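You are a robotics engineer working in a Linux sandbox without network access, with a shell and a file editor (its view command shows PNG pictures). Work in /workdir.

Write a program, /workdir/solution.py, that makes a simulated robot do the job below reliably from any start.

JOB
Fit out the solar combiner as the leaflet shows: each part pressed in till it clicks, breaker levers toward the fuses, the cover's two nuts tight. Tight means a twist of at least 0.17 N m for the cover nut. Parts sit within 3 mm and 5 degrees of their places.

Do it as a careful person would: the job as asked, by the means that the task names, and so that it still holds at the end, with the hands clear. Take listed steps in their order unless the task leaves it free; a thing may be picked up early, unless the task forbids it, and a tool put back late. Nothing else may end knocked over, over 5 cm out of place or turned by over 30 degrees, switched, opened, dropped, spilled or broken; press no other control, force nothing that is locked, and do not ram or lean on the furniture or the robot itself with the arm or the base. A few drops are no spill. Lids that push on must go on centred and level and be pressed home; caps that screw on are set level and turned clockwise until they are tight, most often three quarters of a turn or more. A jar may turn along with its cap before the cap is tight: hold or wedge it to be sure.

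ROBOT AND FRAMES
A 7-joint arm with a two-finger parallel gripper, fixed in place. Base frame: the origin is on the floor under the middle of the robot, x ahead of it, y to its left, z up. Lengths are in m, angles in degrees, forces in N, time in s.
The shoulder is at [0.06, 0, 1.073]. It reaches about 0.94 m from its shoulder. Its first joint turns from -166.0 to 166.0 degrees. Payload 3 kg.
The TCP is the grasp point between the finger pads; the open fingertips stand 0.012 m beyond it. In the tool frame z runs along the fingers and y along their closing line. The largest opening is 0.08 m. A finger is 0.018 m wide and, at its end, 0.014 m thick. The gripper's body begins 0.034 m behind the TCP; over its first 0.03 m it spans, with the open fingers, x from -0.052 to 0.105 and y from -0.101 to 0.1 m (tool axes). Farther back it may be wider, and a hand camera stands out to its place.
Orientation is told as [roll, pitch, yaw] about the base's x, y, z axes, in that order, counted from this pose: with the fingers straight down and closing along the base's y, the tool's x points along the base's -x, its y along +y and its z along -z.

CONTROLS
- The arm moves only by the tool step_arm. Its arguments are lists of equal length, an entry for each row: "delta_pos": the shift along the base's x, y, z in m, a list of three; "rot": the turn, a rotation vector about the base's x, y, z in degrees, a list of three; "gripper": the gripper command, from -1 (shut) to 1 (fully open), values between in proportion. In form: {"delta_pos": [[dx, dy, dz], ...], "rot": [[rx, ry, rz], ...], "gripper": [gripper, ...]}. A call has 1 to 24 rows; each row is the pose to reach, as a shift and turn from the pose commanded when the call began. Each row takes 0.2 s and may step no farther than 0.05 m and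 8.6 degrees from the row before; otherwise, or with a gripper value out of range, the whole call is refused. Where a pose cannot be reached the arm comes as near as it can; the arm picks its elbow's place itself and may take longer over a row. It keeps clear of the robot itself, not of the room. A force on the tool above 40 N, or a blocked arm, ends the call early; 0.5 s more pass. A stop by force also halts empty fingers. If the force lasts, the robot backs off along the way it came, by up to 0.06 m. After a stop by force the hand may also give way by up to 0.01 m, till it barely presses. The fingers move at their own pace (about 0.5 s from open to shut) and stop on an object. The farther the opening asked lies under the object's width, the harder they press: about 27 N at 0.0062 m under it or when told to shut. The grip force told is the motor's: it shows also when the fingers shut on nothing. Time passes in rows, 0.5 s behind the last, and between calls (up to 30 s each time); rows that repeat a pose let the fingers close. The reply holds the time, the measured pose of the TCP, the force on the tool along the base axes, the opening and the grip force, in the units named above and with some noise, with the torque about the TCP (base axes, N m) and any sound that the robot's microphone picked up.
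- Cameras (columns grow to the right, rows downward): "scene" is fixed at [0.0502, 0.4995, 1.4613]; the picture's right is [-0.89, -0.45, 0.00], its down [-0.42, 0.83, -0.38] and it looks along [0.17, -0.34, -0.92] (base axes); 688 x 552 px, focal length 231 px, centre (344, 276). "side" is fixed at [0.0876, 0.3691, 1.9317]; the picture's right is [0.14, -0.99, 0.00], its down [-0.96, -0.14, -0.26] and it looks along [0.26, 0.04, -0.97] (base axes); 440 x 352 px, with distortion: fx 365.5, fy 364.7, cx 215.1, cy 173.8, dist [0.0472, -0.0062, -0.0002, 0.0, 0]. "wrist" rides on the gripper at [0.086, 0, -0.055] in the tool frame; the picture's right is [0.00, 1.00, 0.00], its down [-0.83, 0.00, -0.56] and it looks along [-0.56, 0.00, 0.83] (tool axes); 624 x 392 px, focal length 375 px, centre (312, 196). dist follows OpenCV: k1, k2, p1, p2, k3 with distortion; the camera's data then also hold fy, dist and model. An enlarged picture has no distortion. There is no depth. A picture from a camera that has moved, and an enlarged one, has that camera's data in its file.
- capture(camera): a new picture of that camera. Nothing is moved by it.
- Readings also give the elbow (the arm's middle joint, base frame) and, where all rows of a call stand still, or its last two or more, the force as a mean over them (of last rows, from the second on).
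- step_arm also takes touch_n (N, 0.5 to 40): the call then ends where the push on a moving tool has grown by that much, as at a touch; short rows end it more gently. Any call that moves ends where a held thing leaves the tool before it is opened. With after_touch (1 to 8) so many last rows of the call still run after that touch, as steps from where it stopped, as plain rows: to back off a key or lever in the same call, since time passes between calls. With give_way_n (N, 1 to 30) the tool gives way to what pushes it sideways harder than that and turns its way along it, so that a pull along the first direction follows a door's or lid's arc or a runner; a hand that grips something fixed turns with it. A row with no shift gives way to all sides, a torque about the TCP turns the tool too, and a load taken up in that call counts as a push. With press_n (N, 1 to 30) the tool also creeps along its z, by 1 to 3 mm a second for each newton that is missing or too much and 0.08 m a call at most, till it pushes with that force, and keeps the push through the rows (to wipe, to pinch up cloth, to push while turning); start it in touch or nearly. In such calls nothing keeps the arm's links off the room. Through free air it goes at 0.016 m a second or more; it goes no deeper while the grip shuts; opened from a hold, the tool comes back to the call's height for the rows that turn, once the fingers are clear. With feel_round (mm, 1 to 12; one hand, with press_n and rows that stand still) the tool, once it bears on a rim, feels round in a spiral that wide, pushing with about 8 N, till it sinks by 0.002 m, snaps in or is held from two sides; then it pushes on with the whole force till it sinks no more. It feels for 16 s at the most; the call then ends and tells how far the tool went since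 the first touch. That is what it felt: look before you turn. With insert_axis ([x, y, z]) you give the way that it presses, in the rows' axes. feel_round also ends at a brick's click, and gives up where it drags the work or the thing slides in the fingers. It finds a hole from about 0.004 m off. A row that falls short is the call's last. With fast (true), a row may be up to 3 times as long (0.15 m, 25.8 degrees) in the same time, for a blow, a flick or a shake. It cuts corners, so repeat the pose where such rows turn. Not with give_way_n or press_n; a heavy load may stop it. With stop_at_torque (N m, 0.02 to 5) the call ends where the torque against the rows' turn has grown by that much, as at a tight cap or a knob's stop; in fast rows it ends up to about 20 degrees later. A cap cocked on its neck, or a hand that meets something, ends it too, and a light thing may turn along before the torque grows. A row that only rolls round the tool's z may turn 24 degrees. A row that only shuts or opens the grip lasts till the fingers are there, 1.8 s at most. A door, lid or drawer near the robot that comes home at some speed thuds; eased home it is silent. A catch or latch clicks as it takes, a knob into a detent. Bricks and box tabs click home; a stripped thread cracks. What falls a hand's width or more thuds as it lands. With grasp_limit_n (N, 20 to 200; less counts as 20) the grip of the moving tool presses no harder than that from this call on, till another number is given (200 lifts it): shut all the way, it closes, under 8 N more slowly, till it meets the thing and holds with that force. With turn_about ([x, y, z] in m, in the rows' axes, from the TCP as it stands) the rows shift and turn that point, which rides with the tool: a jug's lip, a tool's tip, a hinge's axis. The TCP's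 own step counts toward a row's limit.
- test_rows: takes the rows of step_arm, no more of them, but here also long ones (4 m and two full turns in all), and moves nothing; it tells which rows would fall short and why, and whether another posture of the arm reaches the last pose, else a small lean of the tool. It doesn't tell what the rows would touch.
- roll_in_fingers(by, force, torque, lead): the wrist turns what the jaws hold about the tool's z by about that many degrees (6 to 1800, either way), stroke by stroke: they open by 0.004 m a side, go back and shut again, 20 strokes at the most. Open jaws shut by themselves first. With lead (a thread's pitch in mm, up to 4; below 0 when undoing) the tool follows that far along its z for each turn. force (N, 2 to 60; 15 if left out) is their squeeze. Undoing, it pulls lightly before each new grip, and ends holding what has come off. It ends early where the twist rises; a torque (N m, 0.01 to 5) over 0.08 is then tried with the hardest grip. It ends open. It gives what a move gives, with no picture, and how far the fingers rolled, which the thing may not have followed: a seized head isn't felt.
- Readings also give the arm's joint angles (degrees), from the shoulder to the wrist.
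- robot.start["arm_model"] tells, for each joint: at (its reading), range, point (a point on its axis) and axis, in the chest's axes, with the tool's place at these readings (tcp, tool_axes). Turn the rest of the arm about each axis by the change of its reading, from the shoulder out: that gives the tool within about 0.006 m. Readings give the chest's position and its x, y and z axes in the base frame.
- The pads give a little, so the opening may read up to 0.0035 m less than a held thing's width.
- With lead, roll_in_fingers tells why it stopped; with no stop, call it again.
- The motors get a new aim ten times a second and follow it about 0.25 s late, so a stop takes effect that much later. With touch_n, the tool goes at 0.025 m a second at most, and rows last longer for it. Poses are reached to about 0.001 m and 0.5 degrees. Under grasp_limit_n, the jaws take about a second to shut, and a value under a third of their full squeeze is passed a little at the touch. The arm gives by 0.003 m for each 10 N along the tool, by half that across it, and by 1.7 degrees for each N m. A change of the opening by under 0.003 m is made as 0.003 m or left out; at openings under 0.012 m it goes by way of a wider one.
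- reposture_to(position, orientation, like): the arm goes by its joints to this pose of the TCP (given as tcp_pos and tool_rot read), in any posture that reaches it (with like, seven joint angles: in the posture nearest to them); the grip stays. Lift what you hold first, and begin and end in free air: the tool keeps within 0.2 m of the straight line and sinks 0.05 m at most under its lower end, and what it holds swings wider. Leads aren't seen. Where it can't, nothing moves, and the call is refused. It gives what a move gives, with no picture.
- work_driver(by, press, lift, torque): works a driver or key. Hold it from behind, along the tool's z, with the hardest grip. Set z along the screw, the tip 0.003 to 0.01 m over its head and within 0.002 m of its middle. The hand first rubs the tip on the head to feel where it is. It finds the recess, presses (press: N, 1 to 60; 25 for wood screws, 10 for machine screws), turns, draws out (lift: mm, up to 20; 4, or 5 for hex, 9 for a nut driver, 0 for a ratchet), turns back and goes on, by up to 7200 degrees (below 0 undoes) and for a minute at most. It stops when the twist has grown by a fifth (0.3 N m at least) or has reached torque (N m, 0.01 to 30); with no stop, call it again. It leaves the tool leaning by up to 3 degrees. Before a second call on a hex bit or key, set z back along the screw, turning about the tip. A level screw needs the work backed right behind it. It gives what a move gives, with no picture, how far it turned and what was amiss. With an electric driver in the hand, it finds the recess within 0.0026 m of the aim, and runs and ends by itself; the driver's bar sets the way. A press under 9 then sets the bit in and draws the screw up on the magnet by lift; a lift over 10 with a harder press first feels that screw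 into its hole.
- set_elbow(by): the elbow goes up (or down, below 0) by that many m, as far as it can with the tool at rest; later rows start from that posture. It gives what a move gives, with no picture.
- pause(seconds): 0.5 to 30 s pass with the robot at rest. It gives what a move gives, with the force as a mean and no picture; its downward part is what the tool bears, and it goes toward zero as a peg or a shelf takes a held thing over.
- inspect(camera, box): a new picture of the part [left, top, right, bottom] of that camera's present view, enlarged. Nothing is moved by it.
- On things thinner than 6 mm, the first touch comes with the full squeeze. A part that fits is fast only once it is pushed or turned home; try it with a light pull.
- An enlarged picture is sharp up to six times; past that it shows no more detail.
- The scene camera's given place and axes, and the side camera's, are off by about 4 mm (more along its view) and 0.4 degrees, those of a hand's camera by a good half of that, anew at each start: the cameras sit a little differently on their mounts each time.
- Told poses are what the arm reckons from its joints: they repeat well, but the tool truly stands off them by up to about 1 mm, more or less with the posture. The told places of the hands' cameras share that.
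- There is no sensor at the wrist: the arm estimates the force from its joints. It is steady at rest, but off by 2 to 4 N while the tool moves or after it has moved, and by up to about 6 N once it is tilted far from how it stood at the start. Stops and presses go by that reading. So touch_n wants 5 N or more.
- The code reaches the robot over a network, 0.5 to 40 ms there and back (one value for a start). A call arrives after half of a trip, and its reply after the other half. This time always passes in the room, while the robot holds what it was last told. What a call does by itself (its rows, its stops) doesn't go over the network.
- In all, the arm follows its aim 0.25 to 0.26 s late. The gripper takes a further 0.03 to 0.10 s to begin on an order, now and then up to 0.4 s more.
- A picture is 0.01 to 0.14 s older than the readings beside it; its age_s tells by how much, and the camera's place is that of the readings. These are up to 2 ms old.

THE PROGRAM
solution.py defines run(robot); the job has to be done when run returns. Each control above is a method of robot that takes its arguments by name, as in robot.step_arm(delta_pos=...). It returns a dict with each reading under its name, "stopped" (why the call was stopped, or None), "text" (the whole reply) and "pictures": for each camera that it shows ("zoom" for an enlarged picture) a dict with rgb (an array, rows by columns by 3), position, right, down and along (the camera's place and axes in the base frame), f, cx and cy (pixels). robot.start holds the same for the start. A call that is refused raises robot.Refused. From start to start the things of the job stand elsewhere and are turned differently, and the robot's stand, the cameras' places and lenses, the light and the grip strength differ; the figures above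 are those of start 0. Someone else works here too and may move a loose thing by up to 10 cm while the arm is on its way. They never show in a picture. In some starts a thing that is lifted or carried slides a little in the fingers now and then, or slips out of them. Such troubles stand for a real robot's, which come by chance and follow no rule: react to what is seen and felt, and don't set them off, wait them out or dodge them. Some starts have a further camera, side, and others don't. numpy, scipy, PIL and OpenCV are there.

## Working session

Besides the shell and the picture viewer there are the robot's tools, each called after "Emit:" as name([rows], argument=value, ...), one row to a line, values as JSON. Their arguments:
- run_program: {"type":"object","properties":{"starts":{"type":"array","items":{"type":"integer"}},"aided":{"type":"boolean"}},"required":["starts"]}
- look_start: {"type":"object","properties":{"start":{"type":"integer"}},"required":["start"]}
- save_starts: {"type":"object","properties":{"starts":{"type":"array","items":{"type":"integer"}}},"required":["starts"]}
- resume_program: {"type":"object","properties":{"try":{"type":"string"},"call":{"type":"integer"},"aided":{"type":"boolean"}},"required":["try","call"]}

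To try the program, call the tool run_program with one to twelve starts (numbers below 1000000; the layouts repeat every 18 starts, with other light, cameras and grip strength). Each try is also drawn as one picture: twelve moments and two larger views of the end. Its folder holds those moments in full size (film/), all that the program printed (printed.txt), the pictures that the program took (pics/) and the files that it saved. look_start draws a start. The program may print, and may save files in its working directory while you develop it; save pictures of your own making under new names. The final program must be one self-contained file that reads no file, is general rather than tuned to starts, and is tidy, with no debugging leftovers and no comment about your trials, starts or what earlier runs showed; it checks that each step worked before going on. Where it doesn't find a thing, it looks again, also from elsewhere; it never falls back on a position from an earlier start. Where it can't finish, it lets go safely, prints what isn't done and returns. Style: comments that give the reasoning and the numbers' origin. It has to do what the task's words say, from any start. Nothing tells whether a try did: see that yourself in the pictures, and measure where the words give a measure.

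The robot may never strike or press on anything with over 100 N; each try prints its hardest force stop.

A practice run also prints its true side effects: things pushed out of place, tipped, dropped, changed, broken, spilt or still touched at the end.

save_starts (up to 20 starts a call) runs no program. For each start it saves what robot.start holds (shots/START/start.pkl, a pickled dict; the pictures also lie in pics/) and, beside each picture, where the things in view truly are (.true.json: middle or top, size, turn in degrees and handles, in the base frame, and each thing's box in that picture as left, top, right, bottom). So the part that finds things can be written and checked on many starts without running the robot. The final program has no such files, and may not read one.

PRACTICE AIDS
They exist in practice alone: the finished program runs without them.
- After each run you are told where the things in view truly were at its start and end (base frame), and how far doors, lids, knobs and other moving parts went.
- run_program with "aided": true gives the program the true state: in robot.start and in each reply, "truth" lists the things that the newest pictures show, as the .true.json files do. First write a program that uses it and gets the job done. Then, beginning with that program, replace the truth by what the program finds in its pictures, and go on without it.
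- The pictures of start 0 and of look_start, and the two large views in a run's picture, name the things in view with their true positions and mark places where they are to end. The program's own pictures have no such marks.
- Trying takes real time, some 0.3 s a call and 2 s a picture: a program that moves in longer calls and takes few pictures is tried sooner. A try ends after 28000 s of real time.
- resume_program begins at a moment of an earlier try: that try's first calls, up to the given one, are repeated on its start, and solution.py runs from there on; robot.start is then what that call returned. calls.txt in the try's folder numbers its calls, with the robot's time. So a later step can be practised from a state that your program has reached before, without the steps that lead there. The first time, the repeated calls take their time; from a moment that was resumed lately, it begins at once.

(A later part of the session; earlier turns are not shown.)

```bash
cd /workdir && cat src/j_job.py
```

```text
# ---------------------------------------------------------------- looking

def hidden_from(eye, points, blockers):
    """The share of these points that something hides."""
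    hidden = [shape.hides(apply(inverse(at), points), apply(inverse(at), eye)) for shape, at in blockers]
    return np.any(hidden, axis=0).mean()


def end_on(thing, eye, blockers):
    """Rates a viewpoint by how well it shows one of a plug's ends."""
    sight = eye - thing.middle
    squarely = sight @ thing.at[:3, 2] / np.linalg.norm(sight)
    end = apply(thing.at, np.array([(x, y, 54 * (squarely > 0)) for x in both(8) for y in both(21)]) * MM)
    return 6 * min(0.6, abs(squarely)) * (hidden_from(eye, end, blockers) == 0)


def find_top(thing, picture, blockers, least=0.2):
    """Tells a plug's top by its white print, and turns its pose over if need be. Returns whether an end showed.

    least: the cosine of the most slanting view of an end that will do.
    """
    at, shape = thing.at, thing.kind.shape
    over = pose(shape.middle) @ turn('y', 180) @ pose(-shape.middle)
    if (picture.eye - thing.middle) @ at[:3, 2] < 0:
        at = at @ over
    sight = picture.eye - apply(at, (0, 0, shape.high[2]))
    if sight @ at[:3, 2] < least * np.linalg.norm(sight):
        return False
    at, _ = fit(shape, at, [picture], reach=1.5, blockers=blockers)
    points = apply(at, np.array(list(itertools.product(np.linspace(-6, 6, 9), np.linspace(-19, 19, 40), [54]))) * MM)
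    if picture.unblocked(points, blockers).mean() < 0.97:
        return False
    rgb = picture.sample(picture.project(points), picture.rgb / picture.grey)
    whiteness = (rgb.min(1) + 4) / (rgb.max(1) + 4)
    print_, ground = np.percentile(whiteness, (92, 15))
    spread = (print_ - ground) / (1.03 - ground)  # 1 for white print, 0 for none, however much glare pales the ground
    keep('top', thing.kind, at, at)  # dev
    say('top', round(float(spread), 2), np.percentile(whiteness, (15, 50, 92)).round(2))  # dev
    thing.at, thing.top_known = at if spread > 0.5 else at @ over, True
    return True


class Scout:
    """Takes the hand camera round, and keeps the bench's state up to date."""

    def __init__(self, arm):
        self.arm, self.bench, self.planner = arm, None, None
        self.eyes = []  # where it has lately looked from; a second look is to show something new
        self.pictures, self.searched = [], []  # what it has seen and where it has searched since a thing was last moved

    def forget(self):
        self.eyes, self.pictures, self.searched = [], [], []

    def go(self, goal, load=None):
        arm = self.arm
        if arm.jammed or arm.wound and not load:
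            self.unwind()
        arm.follow(self.planner.path(arm.pose, goal, arm.opening, load))
        arm.raise_elbow()

    def rise(self, by):
        if self.arm.jammed:
            self.unwind()
        else:
            self.arm.rise(by)

    def unwind(self):
        """Takes the arm to its usual posture, above the leaflet's height and well in front of it."""
        arm, bearing = self.arm, self.arm.chain.bearing(self.bench.box)
        say('UNWIND', arm.joints.round().tolist())  # dev
        arm.unwind(shift(*arm.chain.shoulder[:2]) @ turn('z', bearing) @ tool_pose((0.45, 0, TABLE_Z + 0.38), 45))

    def begin(self, start):
        """Finds the box, calibrates the hand camera on it, and surveys the bench."""
        match, box = max((spot_box(Picture(data)) for data in start['pictures'].values()), key=lambda found: found[0])
        if match < BOX_MATCH:
            box = self.sweep_for_box()
        self.bench = Bench(box)
        self.planner = Planner(self.arm.chain, self.bench)
        marks = apply(box, [(x, y, FLOOR * MM) for x in both(0.075) for y in (-0.065, 0.058)])
        close = []
        for swing in (270, 180, 90):
            self.go(Arm.viewpoint(marks.mean(0), heading(box[:, 0]) + swing, 0.27, 12))
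            close.append(self.arm.picture(marks, 0.012))
        wide = self.survey()
        self.bench.box, self.arm.mount = calibrate(box, close + wide)
        self.bench.leaflet = spot_leaflet(wide, self.bench.box)[1]
        self.bench.update(wide)
        self.take_stock()

    def take_stock(self):
        """Looks round the box if parts are missing, since it may have hidden them."""
        for x, y in ((0, 0.14), (0.17, 0), (-0.17, 0), (0, -0.14)):
            if any(self.bench.lacking(kind) > 0 for kind in KINDS.values()):
                self.glance(apply(self.bench.box, (x, y, 0)))

    def sweep_for_box(self):
        """Swings the hand round at the height at which it starts, looking outward."""
        arm = self.arm
        for bearing in (0, 40, 80, -40, -80):
            view = shift(*arm.chain.shoulder[:2]) @ turn('z', bearing) @ tool_pose((0.42, 0, arm.pose[2, 3]), 180, 5)
            arm.follow(arm.chain.arc(arm.pose, view))
            match, box = spot_box(arm.picture())
            if match > BOX_MATCH:
                return box
        raise Trouble('the box is nowhere to be seen')

    def survey(self, aside=0.0):
        """Pictures of the whole bench, in two rows of three; `aside` shifts them along it."""
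        pictures, yaw = [], heading(self.bench.box[:, 0]) + 90
        self.arm.opening = OPEN
        for x, y in ((0.34, -0.06), (0, -0.06), (-0.34, -0.06), (-0.34, 0.12), (0, 0.12), (0.34, 0.12)):
            target = apply(self.bench.box, (min(x + aside, 0.36), y, 0))
            views = (Arm.viewpoint(target, yaw, 0.47, lean) for lean in range(25, -20, -5))
            view = next((view for view in views if self.arm.chain.solve(view) is not None), None)
            if view is not None:
                self.go(view)
                pictures.append(self.arm.picture())
        self.pictures = self.pictures[-12:] + pictures
        return pictures

    def look(self, target, distance, thing=None, span=None):
        """A picture of a place, past whatever may hide it; None if no viewpoint is within reach.

        span: it is enlarged to take in only so much to each side.
        """
        blockers = self.bench.near(pose(target), self.bench.blockers(thing))
        around = target + np.array(list(itertools.product(both(0.02), both(0.02), [0.005])))

        def prefer(eye):
            stale = sum(ramp(np.linalg.norm(eye - other), 0.15, 0) for other in self.eyes)
            bonus = end_on(thing, eye, blockers) if thing and not thing.top_known else 0.0
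            return bonus - 2 * hidden_from(eye, around, blockers) - 2 * stale

        view = self.planner.viewpoint(target, distance, prefer)
        if view is None:
            return None
        self.arm.opening = OPEN
        self.go(view)
        picture = self.arm.picture([target], span) if span else self.arm.picture()
        self.eyes.append(picture.eye)
        self.pictures = self.pictures[-17:] + [picture] * (not span)
        return picture

    def look_round(self, target, distance, span=None):
        """Pictures of a place from three sides."""
        self.eyes.clear()
        pictures = list(filter(None, [self.look(target, distance, span=span) for _ in range(3)]))
        self.eyes.clear()
        return pictures

    def glance(self, place):
        picture = self.look(place, 0.33)
        if picture:
            self.bench.update([picture])

    def examine(self, thing):
        """Measures a thing from close by. Returns it as it is now known, or None if it is not there."""
        kind, confirmed = thing.kind, False
        for _ in range(3):
            picture = self.look(thing.middle, max(0.27, 2.2 * kind.bulk.radius), thing)
            if picture is None:
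                break
            self.bench.update([picture])
            there = [t for t in self.bench.things if t.kind is kind and np.linalg.norm(t.middle - thing.middle) < 0.035]
            say('examined', kind.name, [(round(t.score, 2), miss(kind, t.at)) for t in there])  # dev
            if not there:
                return None
            thing = max(there, key=lambda t: t.score)
            thing.view, confirmed = picture, thing.score > CONFIRMED
            keep('look', kind, thing.at, thing.at)  # dev
            if confirmed and (thing.top_known or find_top(
                    thing, self.arm.picture(apply(thing.at, kind.shape.corners)), self.bench.blockers(thing))):
                break
        if confirmed:
            return thing
        thing.score, thing.trusted = min(thing.score, LIKELY), False
        return None

    def track_down(self, kind, place):
        """Searches for a part at a place, in the box and wherever its colour has shown. Returns its place, or None."""
        for _ in range(4):
            leads = [place, self.bench.box[:3, 3]] + self.bench.leads(kind, self.pictures)
            leads = [p for p in leads if all(np.linalg.norm((p - other)[:2]) > 0.05 for other in self.searched)]
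            if not leads:
                self.forget()
                break
            self.searched.append(min(leads, key=lambda lead: np.linalg.norm((lead - place)[:2])))
            found = self.find_fallen(kind, self.searched[-1])
            if found is not None:
                return found
        return None

    def find_fallen(self, kind, place):
        """Looks from three sides for a part that may lie in any way on anything. Returns where it is, or None."""
        bench, target = self.bench, np.r_[place[:2], TABLE_Z + kind.view_height]
        others = [t.middle for t in bench.things if t.kind is kind and t.score > CONFIRMED]
        pictures = self.look_round(target, 0.30)
        if not pictures:
            return None
        bench.update(pictures)
        for thing in [t for t in bench.things if t.kind is kind and t.score > CLEAR]:
            if all(np.linalg.norm(thing.middle - at) > 0.01 for at in others):
                return thing.middle
        # On its seat it does not stand out, since the marks there have its colour.
        seats = [apply(raised(bench.box @ step.seats[0], 6 * MM), kind.glint_at) for step in STEPS if step.kind is kind]
        spots = bench.blobs(kind, pictures, place) + [s for s in seats if np.linalg.norm((s - place)[:2]) < 0.06]
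        thing = bench.hunt(kind, pictures, spots)
        say('HUNT', kind.name, thing and (round(thing.score, 2), brief(inverse(bench.box) @ thing.at), miss(kind, thing.at)))  # dev
        if thing and 2 * GONE < thing.score < SURE:  # faint edges, dark on dark, show better when enlarged
            close = self.look_round(thing.middle, 0.25, kind.bulk.radius + 0.04)
            spots = [apply(thing.at, kind.glint_at)] + bench.blobs(kind, close, thing.middle)[:2] if close else []
            thing = max(filter(None, [thing, bench.hunt(kind, close, spots)]), key=lambda t: t.score)
            say('HUNT close', kind.name, thing and (round(thing.score, 2), brief(inverse(bench.box) @ thing.at), miss(kind, thing.at)))  # dev
        rivals = [t for t in bench.things if thing and not t.sure and gap(kind.bulk, thing.at, t.kind.bulk, t.at) < 0]
        if thing is None or thing.score < max([CONFIRMED] + [t.score for t in rivals]):
            return None
        thing.propped = True
        bench.things = [t for t in bench.things if t not in rivals] + [thing]
        return thing.middle

    def candidates(self, step, near=None):
        """Yields the loose parts that suit a step, each freshly measured. near: where one was last put or lost."""
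        def urgency(thing):
            recent = near is not None and np.linalg.norm(thing.middle - near) < 0.12
            way = apart(thing.at, self.bench.box @ step.seats[0])[0]
            return min(thing.score, SURE) + recent + 2 * self.bench.in_box(thing.middle) - way / 4

        kind, done = step.kind, []
        for aside in (None, -0.12, 0.1):
            if aside is not None:
                self.bench.update(self.survey(aside))
                done = []
            while True:
                things = [t for t in self.bench.things if t.kind is kind
                          and all(np.linalg.norm(t.middle - place) > 0.02 for place in done)]
                if not things:
                    break
                thing = max(things, key=urgency)
                done.append(thing.middle)
                thing = self.examine(thing)
                if thing:
                    done.append(thing.middle)
                    yield thing
            if any(t.kind is kind and t.score > CONFIRMED for t in self.bench.things):
                return


# ---------------------------------------------------------------- handling

# How far (mm and degrees, along and about the tool's axes) a part may be from where it was gripped.
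GRIPPED = (0.5, 0.4, 0.5, 1.0, 2.5, 1.0)
SLID = (3.0, 0.4, 3.0, 1.0, 8.0, 1.0)  # the pads still fix three of the six
ASKEW = (3.0, 1.5, 3.0, 6.0, 8.0, 6.0)
GOOD_FIT = 0.62  # share of a held part's edges that has to be borne out; the rest may lie in the hand's shade
BOX_DRIFT = (1.0, 1.0, 0.7, 0.1, 0.1, 0.3)  # the box seems to shift as the arm's error changes with its posture
FIRM = 26  # N; with the overshoot of a stop this stays under the arm's own limit of 40
OVERTRAVEL = 0.012  # the arm gives 3 mm for each 10 N, so a firm push is aimed this far past the seat
NUT_TORQUES = (0.32, 0.24)  # N m; 0.17 is asked and the arm's estimate is rough; a weak grip may slip at the first
NUT_PITCH = 1.0  # mm, as on any 6 mm stud
NUT_WRIST = -120  # the last joint's angle from which it has room for strokes of half a turn


class Job:
    def __init__(self, robot):
        self.arm = Arm(robot)
        self.scout = Scout(self.arm)
        self.held = self.grasp = self.taken_from = None
        self.place = None  # where the part in work was last put down or lost
        self.lost = None  # a part that is out of the fingers and has yet to be found again

    @property
    def bench(self):
        return self.scout.bench

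    @property
    def planner(self):
        return self.scout.planner

    def held_at(self):
        return self.arm.pose @ self.grasp.grip

    def carry(self, goal):
        self.scout.go(self.grasp.tool(goal), (self.held.kind.bulk, self.grasp.grip))

    def measure_grip(self, picture):
        """Finds how the held part sits in the fingers. Returns the share of its edges that bear that out."""
        tool, kind, grasp = self.arm.pose, self.held.kind, self.grasp
        blockers = self.bench.near(tool, self.bench.blockers(), 0.1)
        at, quality = fit(kind.shape, tool @ grasp.taken, [picture], GRIPPED, 2.0, tool[:3, :3], blockers)
        first = quality  # dev
        # A slide goes downward and turns the part about the closing line. A corner that catches in a pad's groove
        # leaves it askew. Depth shows poorly in one picture, and a turn may merely hide edges that lie in shade.
        # So either is believed only if it bears out more edge samples: 8 more, and 1.5 for each degree of turn.
        slides = [raised(tool, -drop * MM) @ turn('y', angle) @ grasp.taken
< truncated lines 298-377 >
...      doubt = 0.0  # how far off the part may be after a slide, since depth shows poorly
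        for _ in range(3):
            if not planned or grasp.slid and not planner.putting(grasp, raised(goal, 3 * MM), planner.obstacles()):
                goal = planner.lay_down(kind, grasp, goal)
                say('LAYDOWN', round(lean_of(grasp.tool(goal))), brief(goal))  # dev
            doubt = 0.012 if grasp.slid or not planned else doubt
            planned, grasp.slid = True, False
            self.carry(raised(goal, 0.02 + doubt))
            if self.measure_grip(arm.picture()) < GOOD_FIT:
                doubt = 0.012
            if not grasp.slid:
                break
        arm.move(grasp.tool(raised(goal, 8 * MM + doubt)), 0.01)
        arm.move(grasp.tool(raised(goal, -5 * MM - doubt)), 0.002, touch_n=6)
        thing = self.let_go()
        thing.at, thing.placed, thing.propped, thing.view = kind.levelled(goal, TABLE_Z), True, False, None
        if doubt or apart(thing.at, goal)[1] > 8 or not thing.top_known:  # if it may have tipped over, look at it again
            thing.score, thing.top_known = LIKELY, 'plug' not in kind.name
        if doubt:  # should it come to lie where it was taken from, the same trouble is not to come round again
            planner.barred.append(self.taken_from)
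        self.bench.things.append(thing)
        self.place = thing.middle

    def check_slide(self, step, seat):
        """A part that has slid may no longer go in from this grasp."""
        goal = raised(self.bench.box @ seat, step.short)
        if self.grasp.slid and (abs(lean_of(self.grasp.tool(goal))) > step.lean + 2
                                or not self.planner.putting(self.grasp, goal, self.planner.obstacles())):
            raise Trouble(f'the {step.kind.name} has slid too far in the fingers')

    def aim(self, step, seat, above):
        """Measures part and box in one picture and brings the part to just `above` its entry. Returns the seat."""
        arm, bench = self.arm, self.bench
        picture = arm.picture()
        self.measure_grip(picture)
        self.check_slide(step, seat)
        blockers = [(self.held.kind.bulk, self.held_at())] + [(t.kind.bulk, t.at) for t in bench.fitted]
        box, quality = fit(BOX, bench.box, [picture], BOX_DRIFT, 2.0, bench.box[:3, :3], blockers)
        keep('box', None, bench.box, box)  # dev
        say('box', round(quality, 2), brief(inverse(bench.box) @ box))  # dev
        goal = (box if quality > 0.5 else bench.box) @ seat
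        arm.settle(self.grasp.tool(raised(goal, step.entry + above)))
        return goal

    def lower(self, step, seat):
        """Brings the held part into its place, and has it click there if it can be pushed that far from this grasp."""
        arm, clicks = self.arm, step.kind.top and not step.short
        for last in (False, False, True):
            self.aim(step, seat, 5 * MM)
            goal = self.aim(step, seat, 3 * MM)

            def is_in(lenient):
                return arm.clicked or (lenient or not clicks) and self.held_at()[2, 3] - goal[2, 3] < step.inside

            arm.clicked, free = False, arm.load
            arm.move(self.grasp.tool(raised(goal, step.short or -OVERTRAVEL)), 0.002, touch_n=step.push)
            say('down', brief(inverse(goal) @ self.held_at()), arm.clicked)  # dev
            if not is_in(False):  # a small circling finds the opening, and frees a part that is held by friction
                arm.follow([arm.pose] * 5, press_n=FIRM + 4 if clicks else 10, feel_round=2.5, insert_axis=[0, 0, -1])
                say('FELT', brief(inverse(goal) @ self.held_at()), arm.clicked)  # dev
                arm.relax(free)  # it may leave the hand pressing sideways, to spring against a neighbour when freed
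            if is_in(last or self.held_at()[2, 3] < goal[2, 3] + MM):
                return
            arm.rise(step.entry + 0.015)
        raise Trouble(f'the {step.kind.name} does not go into its place')

    def pushing(self, thing):
        """The cost of pushing a part down with the shut fingers, and the hand's pose as it bears on the seated part."""
        at, (point, line), obstacles = thing.at, thing.kind.top, self.planner.obstacles(thing)
        tools = [tool_across(apply(at, point), side * at[:3, :3] @ line) @ shift(z=-FINGERTIP) for side in both(1)]
        costs = [(self.planner.rate([tool], 0, (1,), obstacles) or [np.inf])[0] for tool in tools]
        return min(costs), tools[np.argmin(costs)]

    def push_home(self, thing):
        arm, (_, tool) = self.arm, self.pushing(thing)
        arm.opening = 0.0
        self.scout.go(raised(tool, 0.03))
        arm.settle(raised(tool, 0.015))
        arm.move(raised(tool, -OVERTRAVEL), 0.002, touch_n=FIRM + 4)
        height = arm.pose[2, 3] - tool[2, 3]  # dev
        arm.move(raised(tool, 0.05), 0.015)
        say('PUSHED', round(height / MM, 1), arm.clicked)  # dev

    def tighten(self):
        """Runs the held nut down its stud, and twists it tight."""
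        arm = self.arm
        arm.holding = False

        def twist_met(by, force, torque):
            reply = arm.note(arm.call('roll_in_fingers', by=by, force=force, torque=torque, lead=NUT_PITCH))
            if arm.width < self.grasp.width / 2:
                raise Trouble('the nut has come off its stud')
            arm.set_opening(self.grasp.width + 11 * MM)
            # The strokes may leave the last joint at its end, and the next ones would then wring the whole arm.
            back = NUT_WRIST - arm.joints[6]
            arm.follow([arm.pose @ turn('z', angle) for angle in np.linspace(0, back, 2 + int(abs(back) / 8))[1:]])
            arm.raise_elbow()
            return 'torque asked' in (reply['stopped'] or '')

        for count in range(6):  # 800 degrees fit into the minute that a call may last; the stud takes six turns
            # A light grip may slip on a tight nut unnoticed, so the hardest grip has the last word.
            if (twist_met(800, 15, NUT_TORQUES[1]) or count > 1) and any(twist_met(90, 60, t) for t in NUT_TORQUES):
                return
        raise Trouble('the nut does not get tight')

    def insert(self, step, planned):
        bench = self.bench

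        def wrist_off(seat):
            joints = self.arm.chain.solve(self.grasp.tool(bench.box @ seat))
            return np.inf if joints is None else abs(joints[6] - NUT_WRIST)

        seat = min(step.seats, key=wrist_off if step.kind.round else lambda seat: apart(bench.box @ seat, planned)[1])
        self.check_slide(step, seat)
        self.carry(raised(bench.box @ seat, step.entry + 0.025))
        self.lower(step, seat)
        if step.kind.round:
            self.tighten()
        bench.fitted.append(self.held)
        thing = self.held
        try:
            self.let_go()
        finally:
            thing.at = bench.box @ seat

    def secure(self, thing):
        """Makes sure that a part which has a catch has clicked. If it will not, it counts as loose again."""
        for _ in range(2):
            if thing.kind.top and not self.arm.clicked:
                self.push_home(thing)
        self.arm.picture()  # dev
        keep('left', thing.kind, thing.at, thing.at)  # dev
        say('left', miss(thing.kind, thing.at))  # dev
        if thing.kind.top and not self.arm.clicked:
            self.lost = self.bench.fitted.pop()
            raise Trouble(f'the {thing.kind.name} does not click')

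    def reseat(self):
        """A pop tells that a catch has let go. Pushes the fitted parts home, the nearest first, till one clicks."""
        arm = self.arm
        if arm.popped is None:
            return
        things = sorted(self.bench.fitted, key=lambda thing: np.linalg.norm((thing.middle - arm.popped)[:2]))
        arm.clicked, arm.popped = False, None
        for thing in things:
            if thing.kind.top and not arm.clicked and self.pushing(thing)[0] < np.inf:
                say('RESEAT', thing.kind.name)  # dev
                self.push_home(thing)

    # ---- the order of work

    def handle(self, thing, step, avoiding=None):
        """Makes one move with a part. Returns whether it is now fitted, or None if it cannot be moved."""
        if not thing.top_known:  # it first has to come out into the open
            avoiding = avoiding or []
        move = self.planner.next_move(thing, step, avoiding)
        if move is None:
            say('NOPLAN', thing.kind.name)  # dev
            snap(thing, step)  # dev
            return None
        grasp, goal, seated = move
        say('move', thing.kind.name, round(lean_of(grasp.tool(thing.at))), round(lean_of(grasp.tool(goal))), round(grasp.width / MM), seated, 'from', (apply(inverse(self.bench.box), thing.middle) / MM).round().tolist())  # dev
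        self.pick(thing, grasp)
        if seated:
            self.insert(step, goal)
        else:
            self.set_down(goal)
        return seated

    def put_aside(self, thing, steps):
        """Moves a part to where it can still be taken when its turn comes. Returns whether it did."""
        turn_at = [step.kind for step in steps].index(thing.kind)
        coming = [(step.kind.bulk, self.bench.box @ step.seats[0]) for step in steps[:turn_at + 1]]
        thing = self.scout.examine(thing)
        return bool(thing) and self.handle(thing, steps[turn_at], coming) is not None

    def nudge(self, thing):
        """Pushes a thing that cannot be taken where it lies. Returns whether there was a way to."""
        arm, push = self.arm, self.planner.shove(thing)
        if push is None:
            return False
        tool, on_top, way, self.lost = push
        say('NUDGE', thing.kind.name, (apply(inverse(self.bench.box), [thing.middle, self.lost.middle]) / MM).round().tolist(), on_top, round(lean_of(tool)), round(apart(thing.at, self.lost.at)[1]))  # dev
        self.planner.barred.append(tool)
        self.planner.pushed.append((thing.middle, heading(way)))
        arm.opening = 0.0
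        self.scout.go(raised(tool, 0.04))
        self.bench.things.remove(thing)
        self.scout.forget()
        arm.move(raised(tool, -8 * MM * on_top), 0.003, touch_n=8)
        start = raised(arm.pose, -3 * MM * on_top)  # after a touch it barely presses; 3 mm give 10 N to drag with
        arm.follow([start] + arm.line(start, pose(way) @ start, 0.004), touch_n=24 if on_top else 12)
        arm.move(pose(-3 * MM * way / np.linalg.norm(way) * (not on_top)) @ arm.pose)
        self.recover()
        return True

    def make_room(self, steps):
        """Takes loose parts away from the box that lie in it, or that the next part would shut in."""
        coming = [(steps[0].kind.bulk, self.bench.box @ steps[0].seats[0])]
        later = {step.kind for step in steps[1:]}
        for thing in list(self.bench.things):
            if thing not in self.bench.things or thing.kind not in later or not self.bench.near(thing.at, coming):
                continue
            if self.bench.in_box(thing.middle):
                if thing.kind is not steps[0].kind and not self.put_aside(thing, steps) and thing.sure:
                    self.nudge(thing)
                continue
            then = self.planner.effort(thing, coming)
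            if then > 2.5 and then > self.planner.effort(thing) + 1:
                say('ROOM', thing.kind.name, round(then, 1))  # dev
                self.put_aside(thing, steps)

    def advance(self, steps):
        """Fits the first of these parts, or else clears a neighbour out of its way."""
        step, stuck = steps[0], []
        self.make_room(steps)
        for thing in self.scout.candidates(step, self.place):
            for _ in range(5):  # to fetch it, to turn it over in two moves, and to fit it
                seated = self.handle(thing, step)
                if seated or not thing.sure:
                    return
                if seated is None:
                    break
            if self.bench.in_box(thing.middle) and self.nudge(thing):  # each further part would hem it in more
                return
            stuck.append(thing)
        if not stuck:
            place = self.bench.box[:3, 3] if self.place is None else self.place
            if self.scout.track_down(step.kind, place) is not None:
                return
            raise Trouble(f'no {step.kind.name} is to be seen')
        kinds, thing = {step.kind for step in steps}, stuck[-1]
        gaps = {other: gap(other.kind.bulk, other.at, step.kind.bulk, thing.at) for other in self.bench.things}
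        for other in sorted(gaps, key=gaps.get)[:4]:
            if (other not in stuck and not other.placed and other.kind in kinds and gaps[other] < 0.1
                    and self.put_aside(other, steps)):
                return
        if thing in self.bench.things and self.nudge(thing):
            return
        raise Trouble(f'the {step.kind.name} cannot be reached')

    def withdraw(self):
        """Puts back what is still held and gets the hand clear."""
        arm = self.arm
        if self.held and arm.holding:
            self.scout.rise(0.02)
            self.set_down(self.held.at, planned=False)
            return
        if self.held:
            self.held.at = self.held_at()
            self.lost, self.held = self.held, None
            say('LOST at', (apply(inverse(self.bench.box), self.held_at()[:3, 3]) / MM).round().tolist())  # dev
        arm.set_opening(arm.width + 6 * MM)
        if arm.pose[2, 3] < TABLE_Z + 0.2:
            self.scout.rise(0.07)

    def recover(self):
        """Gets the hand clear, and looks at where the trouble was."""
        self.withdraw()
        if self.lost:
            lost, self.lost = self.lost, None
            found = self.scout.track_down(lost.kind, lost.middle)
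            self.place = lost.middle if found is None else found
        elif self.place is not None:
            self.scout.glance(self.place)

    def do(self, steps):
        """Fits the first of these parts, in as many moves and tries as is reasonable."""
        self.bench.things = [t for t in self.bench.things if self.bench.is_loose(t.kind)]
        self.place, troubles, shaken = None, [], False
        while len(troubles) < 8:
            try:
                if shaken:
                    shaken = False
                    self.recover()
                for _ in range(5):
                    if len(self.bench.fitted) + len(steps) > len(STEPS):
                        return self.secure(self.bench.fitted[-1])
                    self.reseat()
                    self.advance(steps)
                raise Trouble(f'the {steps[0].kind.name} does not come to lie as needed')
            except Trouble as trouble:
                say('TROUBLE', trouble)  # dev
                print(f'Part {len(STEPS) - len(steps) + 1} ({steps[0].kind.name}): {trouble}.')
                troubles.append(trouble)
                shaken = True
        raise troubles[-1]
```

```bash
cd /workdir && cat src/e_vision.py | sed -n 1,150p
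```

```text
# ---------------------------------------------------------------- pictures

def ramp(value, low, high):
    return np.clip((value - low) / (high - low), 0, 1)


def grey_of(rgb):
    """The colour cast: the median tint of the pixels that are nearly grey, as most of the room is."""
    pixels = np.asarray(rgb, np.float32)[::3, ::3].reshape(-1, 3) + 1
    tint = pixels / pixels.mean(1, keepdims=True)
    plain = (np.ptp(tint, axis=1) < 0.3) & (pixels.mean(1) > 25) & (pixels.max(1) < 245)
    return np.median(tint[plain], axis=0) if plain.sum() > 50 else np.ones(3, np.float32)


# The kit's colours in the plane (log red/green, log green/blue): hue, its spread and the least strength.
HUES = {'red': (0, 12, 0.20), 'orange': (40, 12, 0.42), 'copper': (40, 15, 0.12), 'wood': (51, 10, 0.14),
        'yellow': (79, 9, 0.26), 'green': (139, 20, 0.12), 'blue': (-115, 20, 0.12)}


class Picture:
    """A picture with its camera. `mount` corrects the told camera pose, in the camera's own axes.

    blockers: (shape, pose) of what stands in the way of the view.
    """

    def __init__(self, data, mount=np.eye(4), blockers=()):
        axes = Rotation.from_matrix(np.c_[data['right'], data['down'], data['along']]).as_matrix()
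        self.told = pose(data['position'], axes)
        self.focus = np.array([data['f'], data.get('fy', data['f'])])
        self.centre = np.array([data['cx'], data['cy']]) - 0.5
        self.bend = data.get('dist', (0, 0))[:2]
        self.rgb = cv2.GaussianBlur(np.asarray(data['rgb'], np.float32), (0, 0), 0.8)
        self.grey = grey_of(self.rgb)
        self.size = np.array(self.rgb.shape[1::-1])
        self.blockers, self.line_maps = list(blockers), {}
        self.remount(mount)

    def remount(self, mount):
        self.pose = self.told @ mount
        self.eye = self.pose[:3, 3]

    def project(self, points):
        local = (np.asarray(points) - self.eye) @ self.pose[:3, :3]
        flat = local[..., :2] / np.maximum(local[..., 2:], 1e-3)
        r2 = np.minimum((flat ** 2).sum(-1, keepdims=True), 2.0)
        return flat * (1 + self.bend[0] * r2 + self.bend[1] * r2 ** 2) * self.focus + self.centre

    def point_at(self, pixel, z):
        """Where the hand camera's line of sight through a pixel has height z."""
        ray = self.pose[:3, :3] @ np.r_[(pixel - self.centre) / self.focus, 1]
        return self.eye + ray * (z - self.eye[2]) / min(ray[2], -0.05)

    def scale(self, points):
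        """Pixels per metre at these points."""
        return self.focus[0] / np.maximum((np.asarray(points) - self.eye) @ self.pose[:3, 2], 1e-3)

    def shows(self, pixels, border=2):
        return ((pixels >= border) & (pixels <= self.size - 1 - border)).all(-1)

    def sample(self, pixels, image):
        grid = np.clip(pixels, -9, 9999).astype(np.float32).reshape(-1, pixels.shape[-2], 2)
        values = cv2.remap(image, grid, None, cv2.INTER_LINEAR, borderMode=cv2.BORDER_REPLICATE)
        return values.reshape(pixels.shape[:-1] + values.shape[2:])

    def unblocked(self, points, blockers=()):
        seen = self.shows(self.project(points), 4)
        for shape, where in self.blockers + list(blockers):
            back = inverse(where)
            seen[seen] = ~shape.hides(apply(back, points[seen]), apply(back, self.eye), grown=1.5 * MM)
        return seen

    def share_seen(self, shape, at, blockers=()):
        """The share of a shape's edges that nothing hides."""
        return self.unblocked(apply(at, shape.point[shape.edges(at, self.eye)]), blockers).mean()

    def colours(self):
        """How much each pixel looks like each of the kit's colours, 0 to 1."""
        logs = np.log(self.rgb / self.grey + 12).astype(np.float32)  # the offset calms the grain in dark places
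        warm, sunny = logs[..., 0] - logs[..., 1], logs[..., 1] - logs[..., 2]
        hue, strength = np.degrees(np.arctan2(sunny, warm)), np.hypot(warm, sunny)
        maps = {name: ramp(np.abs(wrap(hue - middle)), spread + 9, spread) * ramp(strength, least, least + 0.12)
                for name, (middle, spread, least) in HUES.items()}
        maps['wood'] *= ramp(strength, 0.62, 0.52)
        maps['plain'] = ramp(strength, 0.24, 0.12)
        # Dark and pale are told against the surroundings, since the light falls off along the bench.
        light = logs.mean(2)
        around = cv2.medianBlur(cv2.resize(light * 40, None, fx=0.25, fy=0.25).astype(np.uint8), 31)
        light -= cv2.resize(around, tuple(self.size)).astype(np.float32) / 40
        maps['dark'] = maps['plain'] * ramp(light, -0.12, -0.40)
        maps['pale'] = maps['plain'] * ramp(light, -0.60, 0.15)
        return maps

    def lines(self, colour):
        """The direction of edges as a vector at twice their angle, about 1 long on the sharpest edge nearby."""
        if colour not in self.line_maps:
            layers = np.dstack([np.sqrt(self.rgb + 8), cv2.GaussianBlur(self.colours[colour], (0, 0), 0.8) * 2.5])
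            dx, dy = (cv2.Sobel(layers, -1, *order) / 8 for order in ((1, 0), (0, 1)))
            xx, yy, xy = (dx * dx).sum(2), (dy * dy).sum(2), (dx * dy).sum(2)
            sharpest = cv2.dilate(xx + yy, np.ones((5, 5), np.uint8)) + 0.25 ** 2
            doubled = np.dstack([xx - yy, 2 * xy]) / sharpest[..., None]
            self.line_maps[colour] = 1.4 * cv2.GaussianBlur(doubled, (0, 0), 1)
        return self.line_maps[colour]

    def outside(self, shapes, colour=None):
        """A map that is 0 on and just around these shapes, or their pieces of one colour, and 1 elsewhere."""
        free = np.ones(self.rgb.shape[:2], np.float32)
        for shape, at in shapes:
            for corners in [corners for corners, own in shape.pieces if colour in (None, own)]:
                outline = cv2.convexHull(self.project(apply(at, corners)).clip(-5000, 5000).round().astype(np.int32))
                cv2.fillConvexPoly(free, outline, 0)
                cv2.polylines(free, [outline], True, 0, 5)
        return free

    def colour_match(self, shape, at, offsets=np.zeros((1, 2)), blockers=()):
        """How well a shape's colours are borne out (0 to 1), for each of some shifts in pixels."""
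        matches = []
        for colour, points, weight in shape.faces(at, self.eye):
            seen = self.unblocked(points, blockers)
            if seen.any():
                values = self.sample(self.project(points[seen]) + offsets[:, None], self.colours[colour])
                matches.append(values @ weight[seen] / weight[seen].sum())
        return np.mean(matches, axis=0) if matches else np.zeros(len(offsets))

    def line_match(self, shape, at, offsets, colour):
        """How well a shape's edges are borne out (0 to 1), for each of some shifts in pixels."""
        index = shape.edges(at, self.eye)[::2]
        points = apply(at, shape.point[index])
        pixels = self.project(points)
        dx, dy = (self.project(points + shape.tangent[index] @ at[:3, :3].T * MM) - pixels).T
        wanted = np.c_[dy * dy - dx * dx, -2 * dx * dy] * (self.shows(pixels) / (dx * dx + dy * dy + 1e-9))[:, None]
        found = self.sample(pixels + offsets[:, None], self.lines(colour)).reshape(len(offsets), -1)
        return (found @ wanted.ravel().astype(np.float32)).clip(0) / len(index)

    def outline_match(self, shape, at, offsets, colour):
        """How well a colour stops at the outline of a shape's part of that colour (0 to 1), for each shift."""
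        outline = cv2.convexHull(self.project(apply(at, shape.parts[colour])).astype(np.float32))[:, 0]
        sides = np.roll(outline, -1, 0) - outline
        lengths = np.linalg.norm(sides, axis=1) + 1e-6
        ends = np.cumsum(lengths)
        along = (np.arange(32) + 0.5) / 32 * ends[-1]
        k = np.searchsorted(ends, along)
        pixels = outline[k] + sides[k] * (1 + (along - ends[k]) / lengths[k])[:, None]
        outward = 2 * sides[k, ::-1] * (1, -1) / lengths[k, None]
        inner, outer = (self.sample(pixels + side * outward + offsets[:, None], self.colours[colour])
                        for side in both(1))
        return (inner - outer).mean(1).clip(0)
```

```bash
cd /workdir && sed -n 296,380p src/j_job.py; cat src/k_run.py; cat src/a_head.py
```

```text
        # So either is believed only if it bears out more edge samples: 8 more, and 1.5 for each degree of turn.
        slides = [raised(tool, -drop * MM) @ turn('y', angle) @ grasp.taken
                  for drop, angle in itertools.product((0, 4, 8, 13), (0, -12, 12, -25, 25))]
        skews = [tool @ grasp.before]
        skews += [tool @ turn(axis, angle) @ grasp.taken for axis in 'xz' for angle in (-20, -10, 10, 20)]
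        moved = False

        def merit(other):
            turned = min(apart(other, expected)[1] for expected in (slides[0], skews[0]))
            return support(kind.shape, other, picture, blockers) - 1.5 * turned

        for likely, others, freedom in ((slides[:1], slides[1:], SLID), ([], skews, ASKEW)):
            finds = [fit(kind.shape, start, [picture], freedom, 3.0, tool[:3, :3], blockers)
                     for start in likely + (others if quality < GOOD_FIT else [])]
            finds = [(other, better) for other, better in finds if better > max(quality + 0.1, GOOD_FIT + 0.08)
                     and merit(other) > support(kind.shape, at, picture, blockers) + 8]
            if finds:
                (at, quality), moved = max(finds, key=lambda found: found[1]), True
        at = kind.unspun(at, tool @ grasp.taken)
        keep('grip', kind, tool @ grasp.taken, at)  # dev
        say('grip', round(first, 2), round(quality, 2), 'SLID' if moved else '', brief(inverse(grasp.taken) @ inverse(tool) @ at), miss(kind, at))  # dev
        grasp.grip = inverse(tool) @ at
        if moved:
            grasp.taken, grasp.slid = grasp.grip, True
        return quality

    def pick(self, thing, grasp):
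        arm, kind = self.arm, thing.kind

        def backed_off(by):
            return kind.squared(thing.at) @ inverse(grasp.before) @ pose(by * grasp.way)

        arm.opening, self.place = grasp.opening, thing.middle
        self.scout.go(backed_off(HOVER))
        picture = arm.picture()
        found = self.bench.remeasure(thing, [picture], credit=0.55)
        keep('hover', kind, thing.at, found[0] if found else thing.at)  # dev
        say('hover', found and (round(found[1], 2), brief(inverse(thing.at) @ found[0]), miss(kind, found[0])))  # dev
        if found and thing.view and self.bench.lies_otherwise(thing, picture):
            raise Trouble(f'the {kind.name} does not lie as it seemed to')
        if found and found[1] < 0.3:
            self.bench.things.remove(thing)
            raise Trouble(f'the {kind.name} is not where it was')
        if found:
            thing.at = found[0]
        if 'plug' in kind.name and thing.top_known:  # a second opinion, since it would go in upside down too
            top = thing.at[:3, 2]
            if find_top(thing, picture, self.bench.blockers(thing), 0.55) and thing.at[:3, 2] @ top < 0:
                raise Trouble(f'the {kind.name} is the other way up')
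        tool = backed_off(0)
        if arm.move(tool, 0.005, touch_n=8) and apart(arm.pose, tool)[0] > 2.5 * MM:
            self.planner.barred.append(tool)
            raise Trouble(f'the fingers met something on the way to the {kind.name}')
        arm.set_opening(0)
        # The pads give, so the opening reads up to 3.5 mm less than the width.
        if not grasp.width - 5 * MM < arm.width < grasp.across + 2 * MM:
            self.planner.barred.append(tool)
            raise Trouble(f'the fingers missed the {kind.name}')
        self.bench.things.remove(thing)
        self.scout.forget()
        self.held, self.grasp, self.taken_from, arm.holding = thing, grasp, tool, True
        lifted = raised(arm.pose, 5 * MM)
        arm.follow([lifted] + arm.line(lifted, lifted @ pose(0.02 * grasp.way), 0.01))
        if self.measure_grip(arm.picture()) < 0.35:
            arm.move(tool, 0.005, touch_n=6)
            self.let_go()
            raise Trouble(f'the {kind.name} does not sit in the fingers as it should')

    def let_go(self):
        """Opens as far as there is room, and leaves upward."""
        arm, thing = self.arm, self.held
        thing.at = self.held_at()
        rated = self.planner.putting(self.grasp, thing.at, self.planner.obstacles(thing))
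        self.held = None
        arm.set_opening(rated[1] if rated else arm.width + 6 * MM)
        arm.rise(0.06)
        return thing

    def set_down(self, goal, planned=True):
        """Puts the held part on the bench; at `goal` if the hand can still do that."""
        arm, planner, kind, grasp = self.arm, self.planner, self.held.kind, self.grasp
        doubt = 0.0  # how far off the part may be after a slide, since depth shows poorly
        for _ in range(3):
            if not planned or grasp.slid and not planner.putting(grasp, raised(goal, 3 * MM), planner.obstacles()):
                goal = planner.lay_down(kind, grasp, goal)


def run(robot):
    job, stop = Job(robot), None
    try:
        job.scout.begin(robot.start)
        while len(job.bench.fitted) < len(STEPS):
            job.do(STEPS[len(job.bench.fitted):])
    except Trouble as trouble:
        stop = trouble
    try:
        job.withdraw()
    except Trouble as trouble:
        print(f'The hand could not be got clear: {trouble}.')
    if stop:
        left = STEPS[len(job.bench.fitted) if job.bench else 0:]
        print(f'Stopped, as {stop}. Not done: {", ".join(step.kind.name for step in left)}.')
    else:
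        print('The combiner is fitted out.')
"""Fits out the solar combiner in the leaflet's order.

Surge plugs (red, green, red), breakers, comb bar, fuses (blue, yellow, yellow,
blue), fuse guard, clear cover, cover nuts.

Everything is located by fitting edge models to the hand camera's pictures. Just
before a part goes in, part and box are measured in one picture, so the errors of
the camera and of the arm cancel and a slide in the fingers is allowed for.

Poses are 4 x 4 matrices. Lengths are in m (shapes are given in mm), angles in degrees.
"""
import functools
import itertools
import re

import cv2
import numpy as np
from scipy.spatial import ConvexHull
from scipy.spatial.transform import Rotation

MM = 0.001
UP = np.array([0.0, 0.0, 1.0])
TABLE_Z = 0.740  # height of the bench top


class Trouble(Exception):
    """A step did not work out; the message says what was seen or felt."""


# ---------------------------------------------------------------- poses

def pose(position=(0, 0, 0), axes=np.eye(3)):
    out = np.eye(4)
    out[:3, :3], out[:3, 3] = axes, position
    return out


def shift(x=0.0, y=0.0, z=0.0):
    return pose((x, y, z))


def turn(axis, degrees):
    i, j = {'x': (1, 2), 'y': (2, 0), 'z': (0, 1)}[axis]
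    out, c, s = np.eye(4), np.cos(np.radians(degrees)), np.sin(np.radians(degrees))
    out[i, i], out[i, j], out[j, i], out[j, j] = c, -s, s, c
    return out


def twist(v):
    """Pose from a shift (m) and a rotation vector (rad)."""
    return pose(v[:3], Rotation.from_rotvec(v[3:6]).as_matrix())


def inverse(p):
    return pose(-p[:3, :3].T @ p[:3, 3], p[:3, :3].T)


def apply(p, points):
    return np.asarray(points, float) @ p[:3, :3].T + p[:3, 3]


def heading(v):
    return float(np.degrees(np.arctan2(v[1], v[0])))


def wrap(degrees, period=360.0):
    return (degrees + period / 2) % period - period / 2


def turn_between(a, b):
    """Rotation vector (degrees, base axes) that takes pose a to pose b."""
    return Rotation.from_matrix(b[:3, :3] @ a[:3, :3].T).as_rotvec(degrees=True)


def apart(a, b):
    """Distance and angle between two poses."""
    return float(np.linalg.norm(a[:3, 3] - b[:3, 3])), float(np.linalg.norm(turn_between(a, b)))


def raised(p, by):
    return shift(z=by) @ p


def at_height(p, z):
    return raised(p, z - p[2, 3])


FINGERS_DOWN = turn('y', 180)


def tool_pose(position, yaw, lean=0.0):
    """Fingers down. A lean above 0 lifts the camera's side, about the closing line."""
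    return pose(position) @ turn('z', yaw) @ turn('y', lean) @ FINGERS_DOWN


def tool_yaw(p):
    return heading(p[:3, 1]) - 90
```

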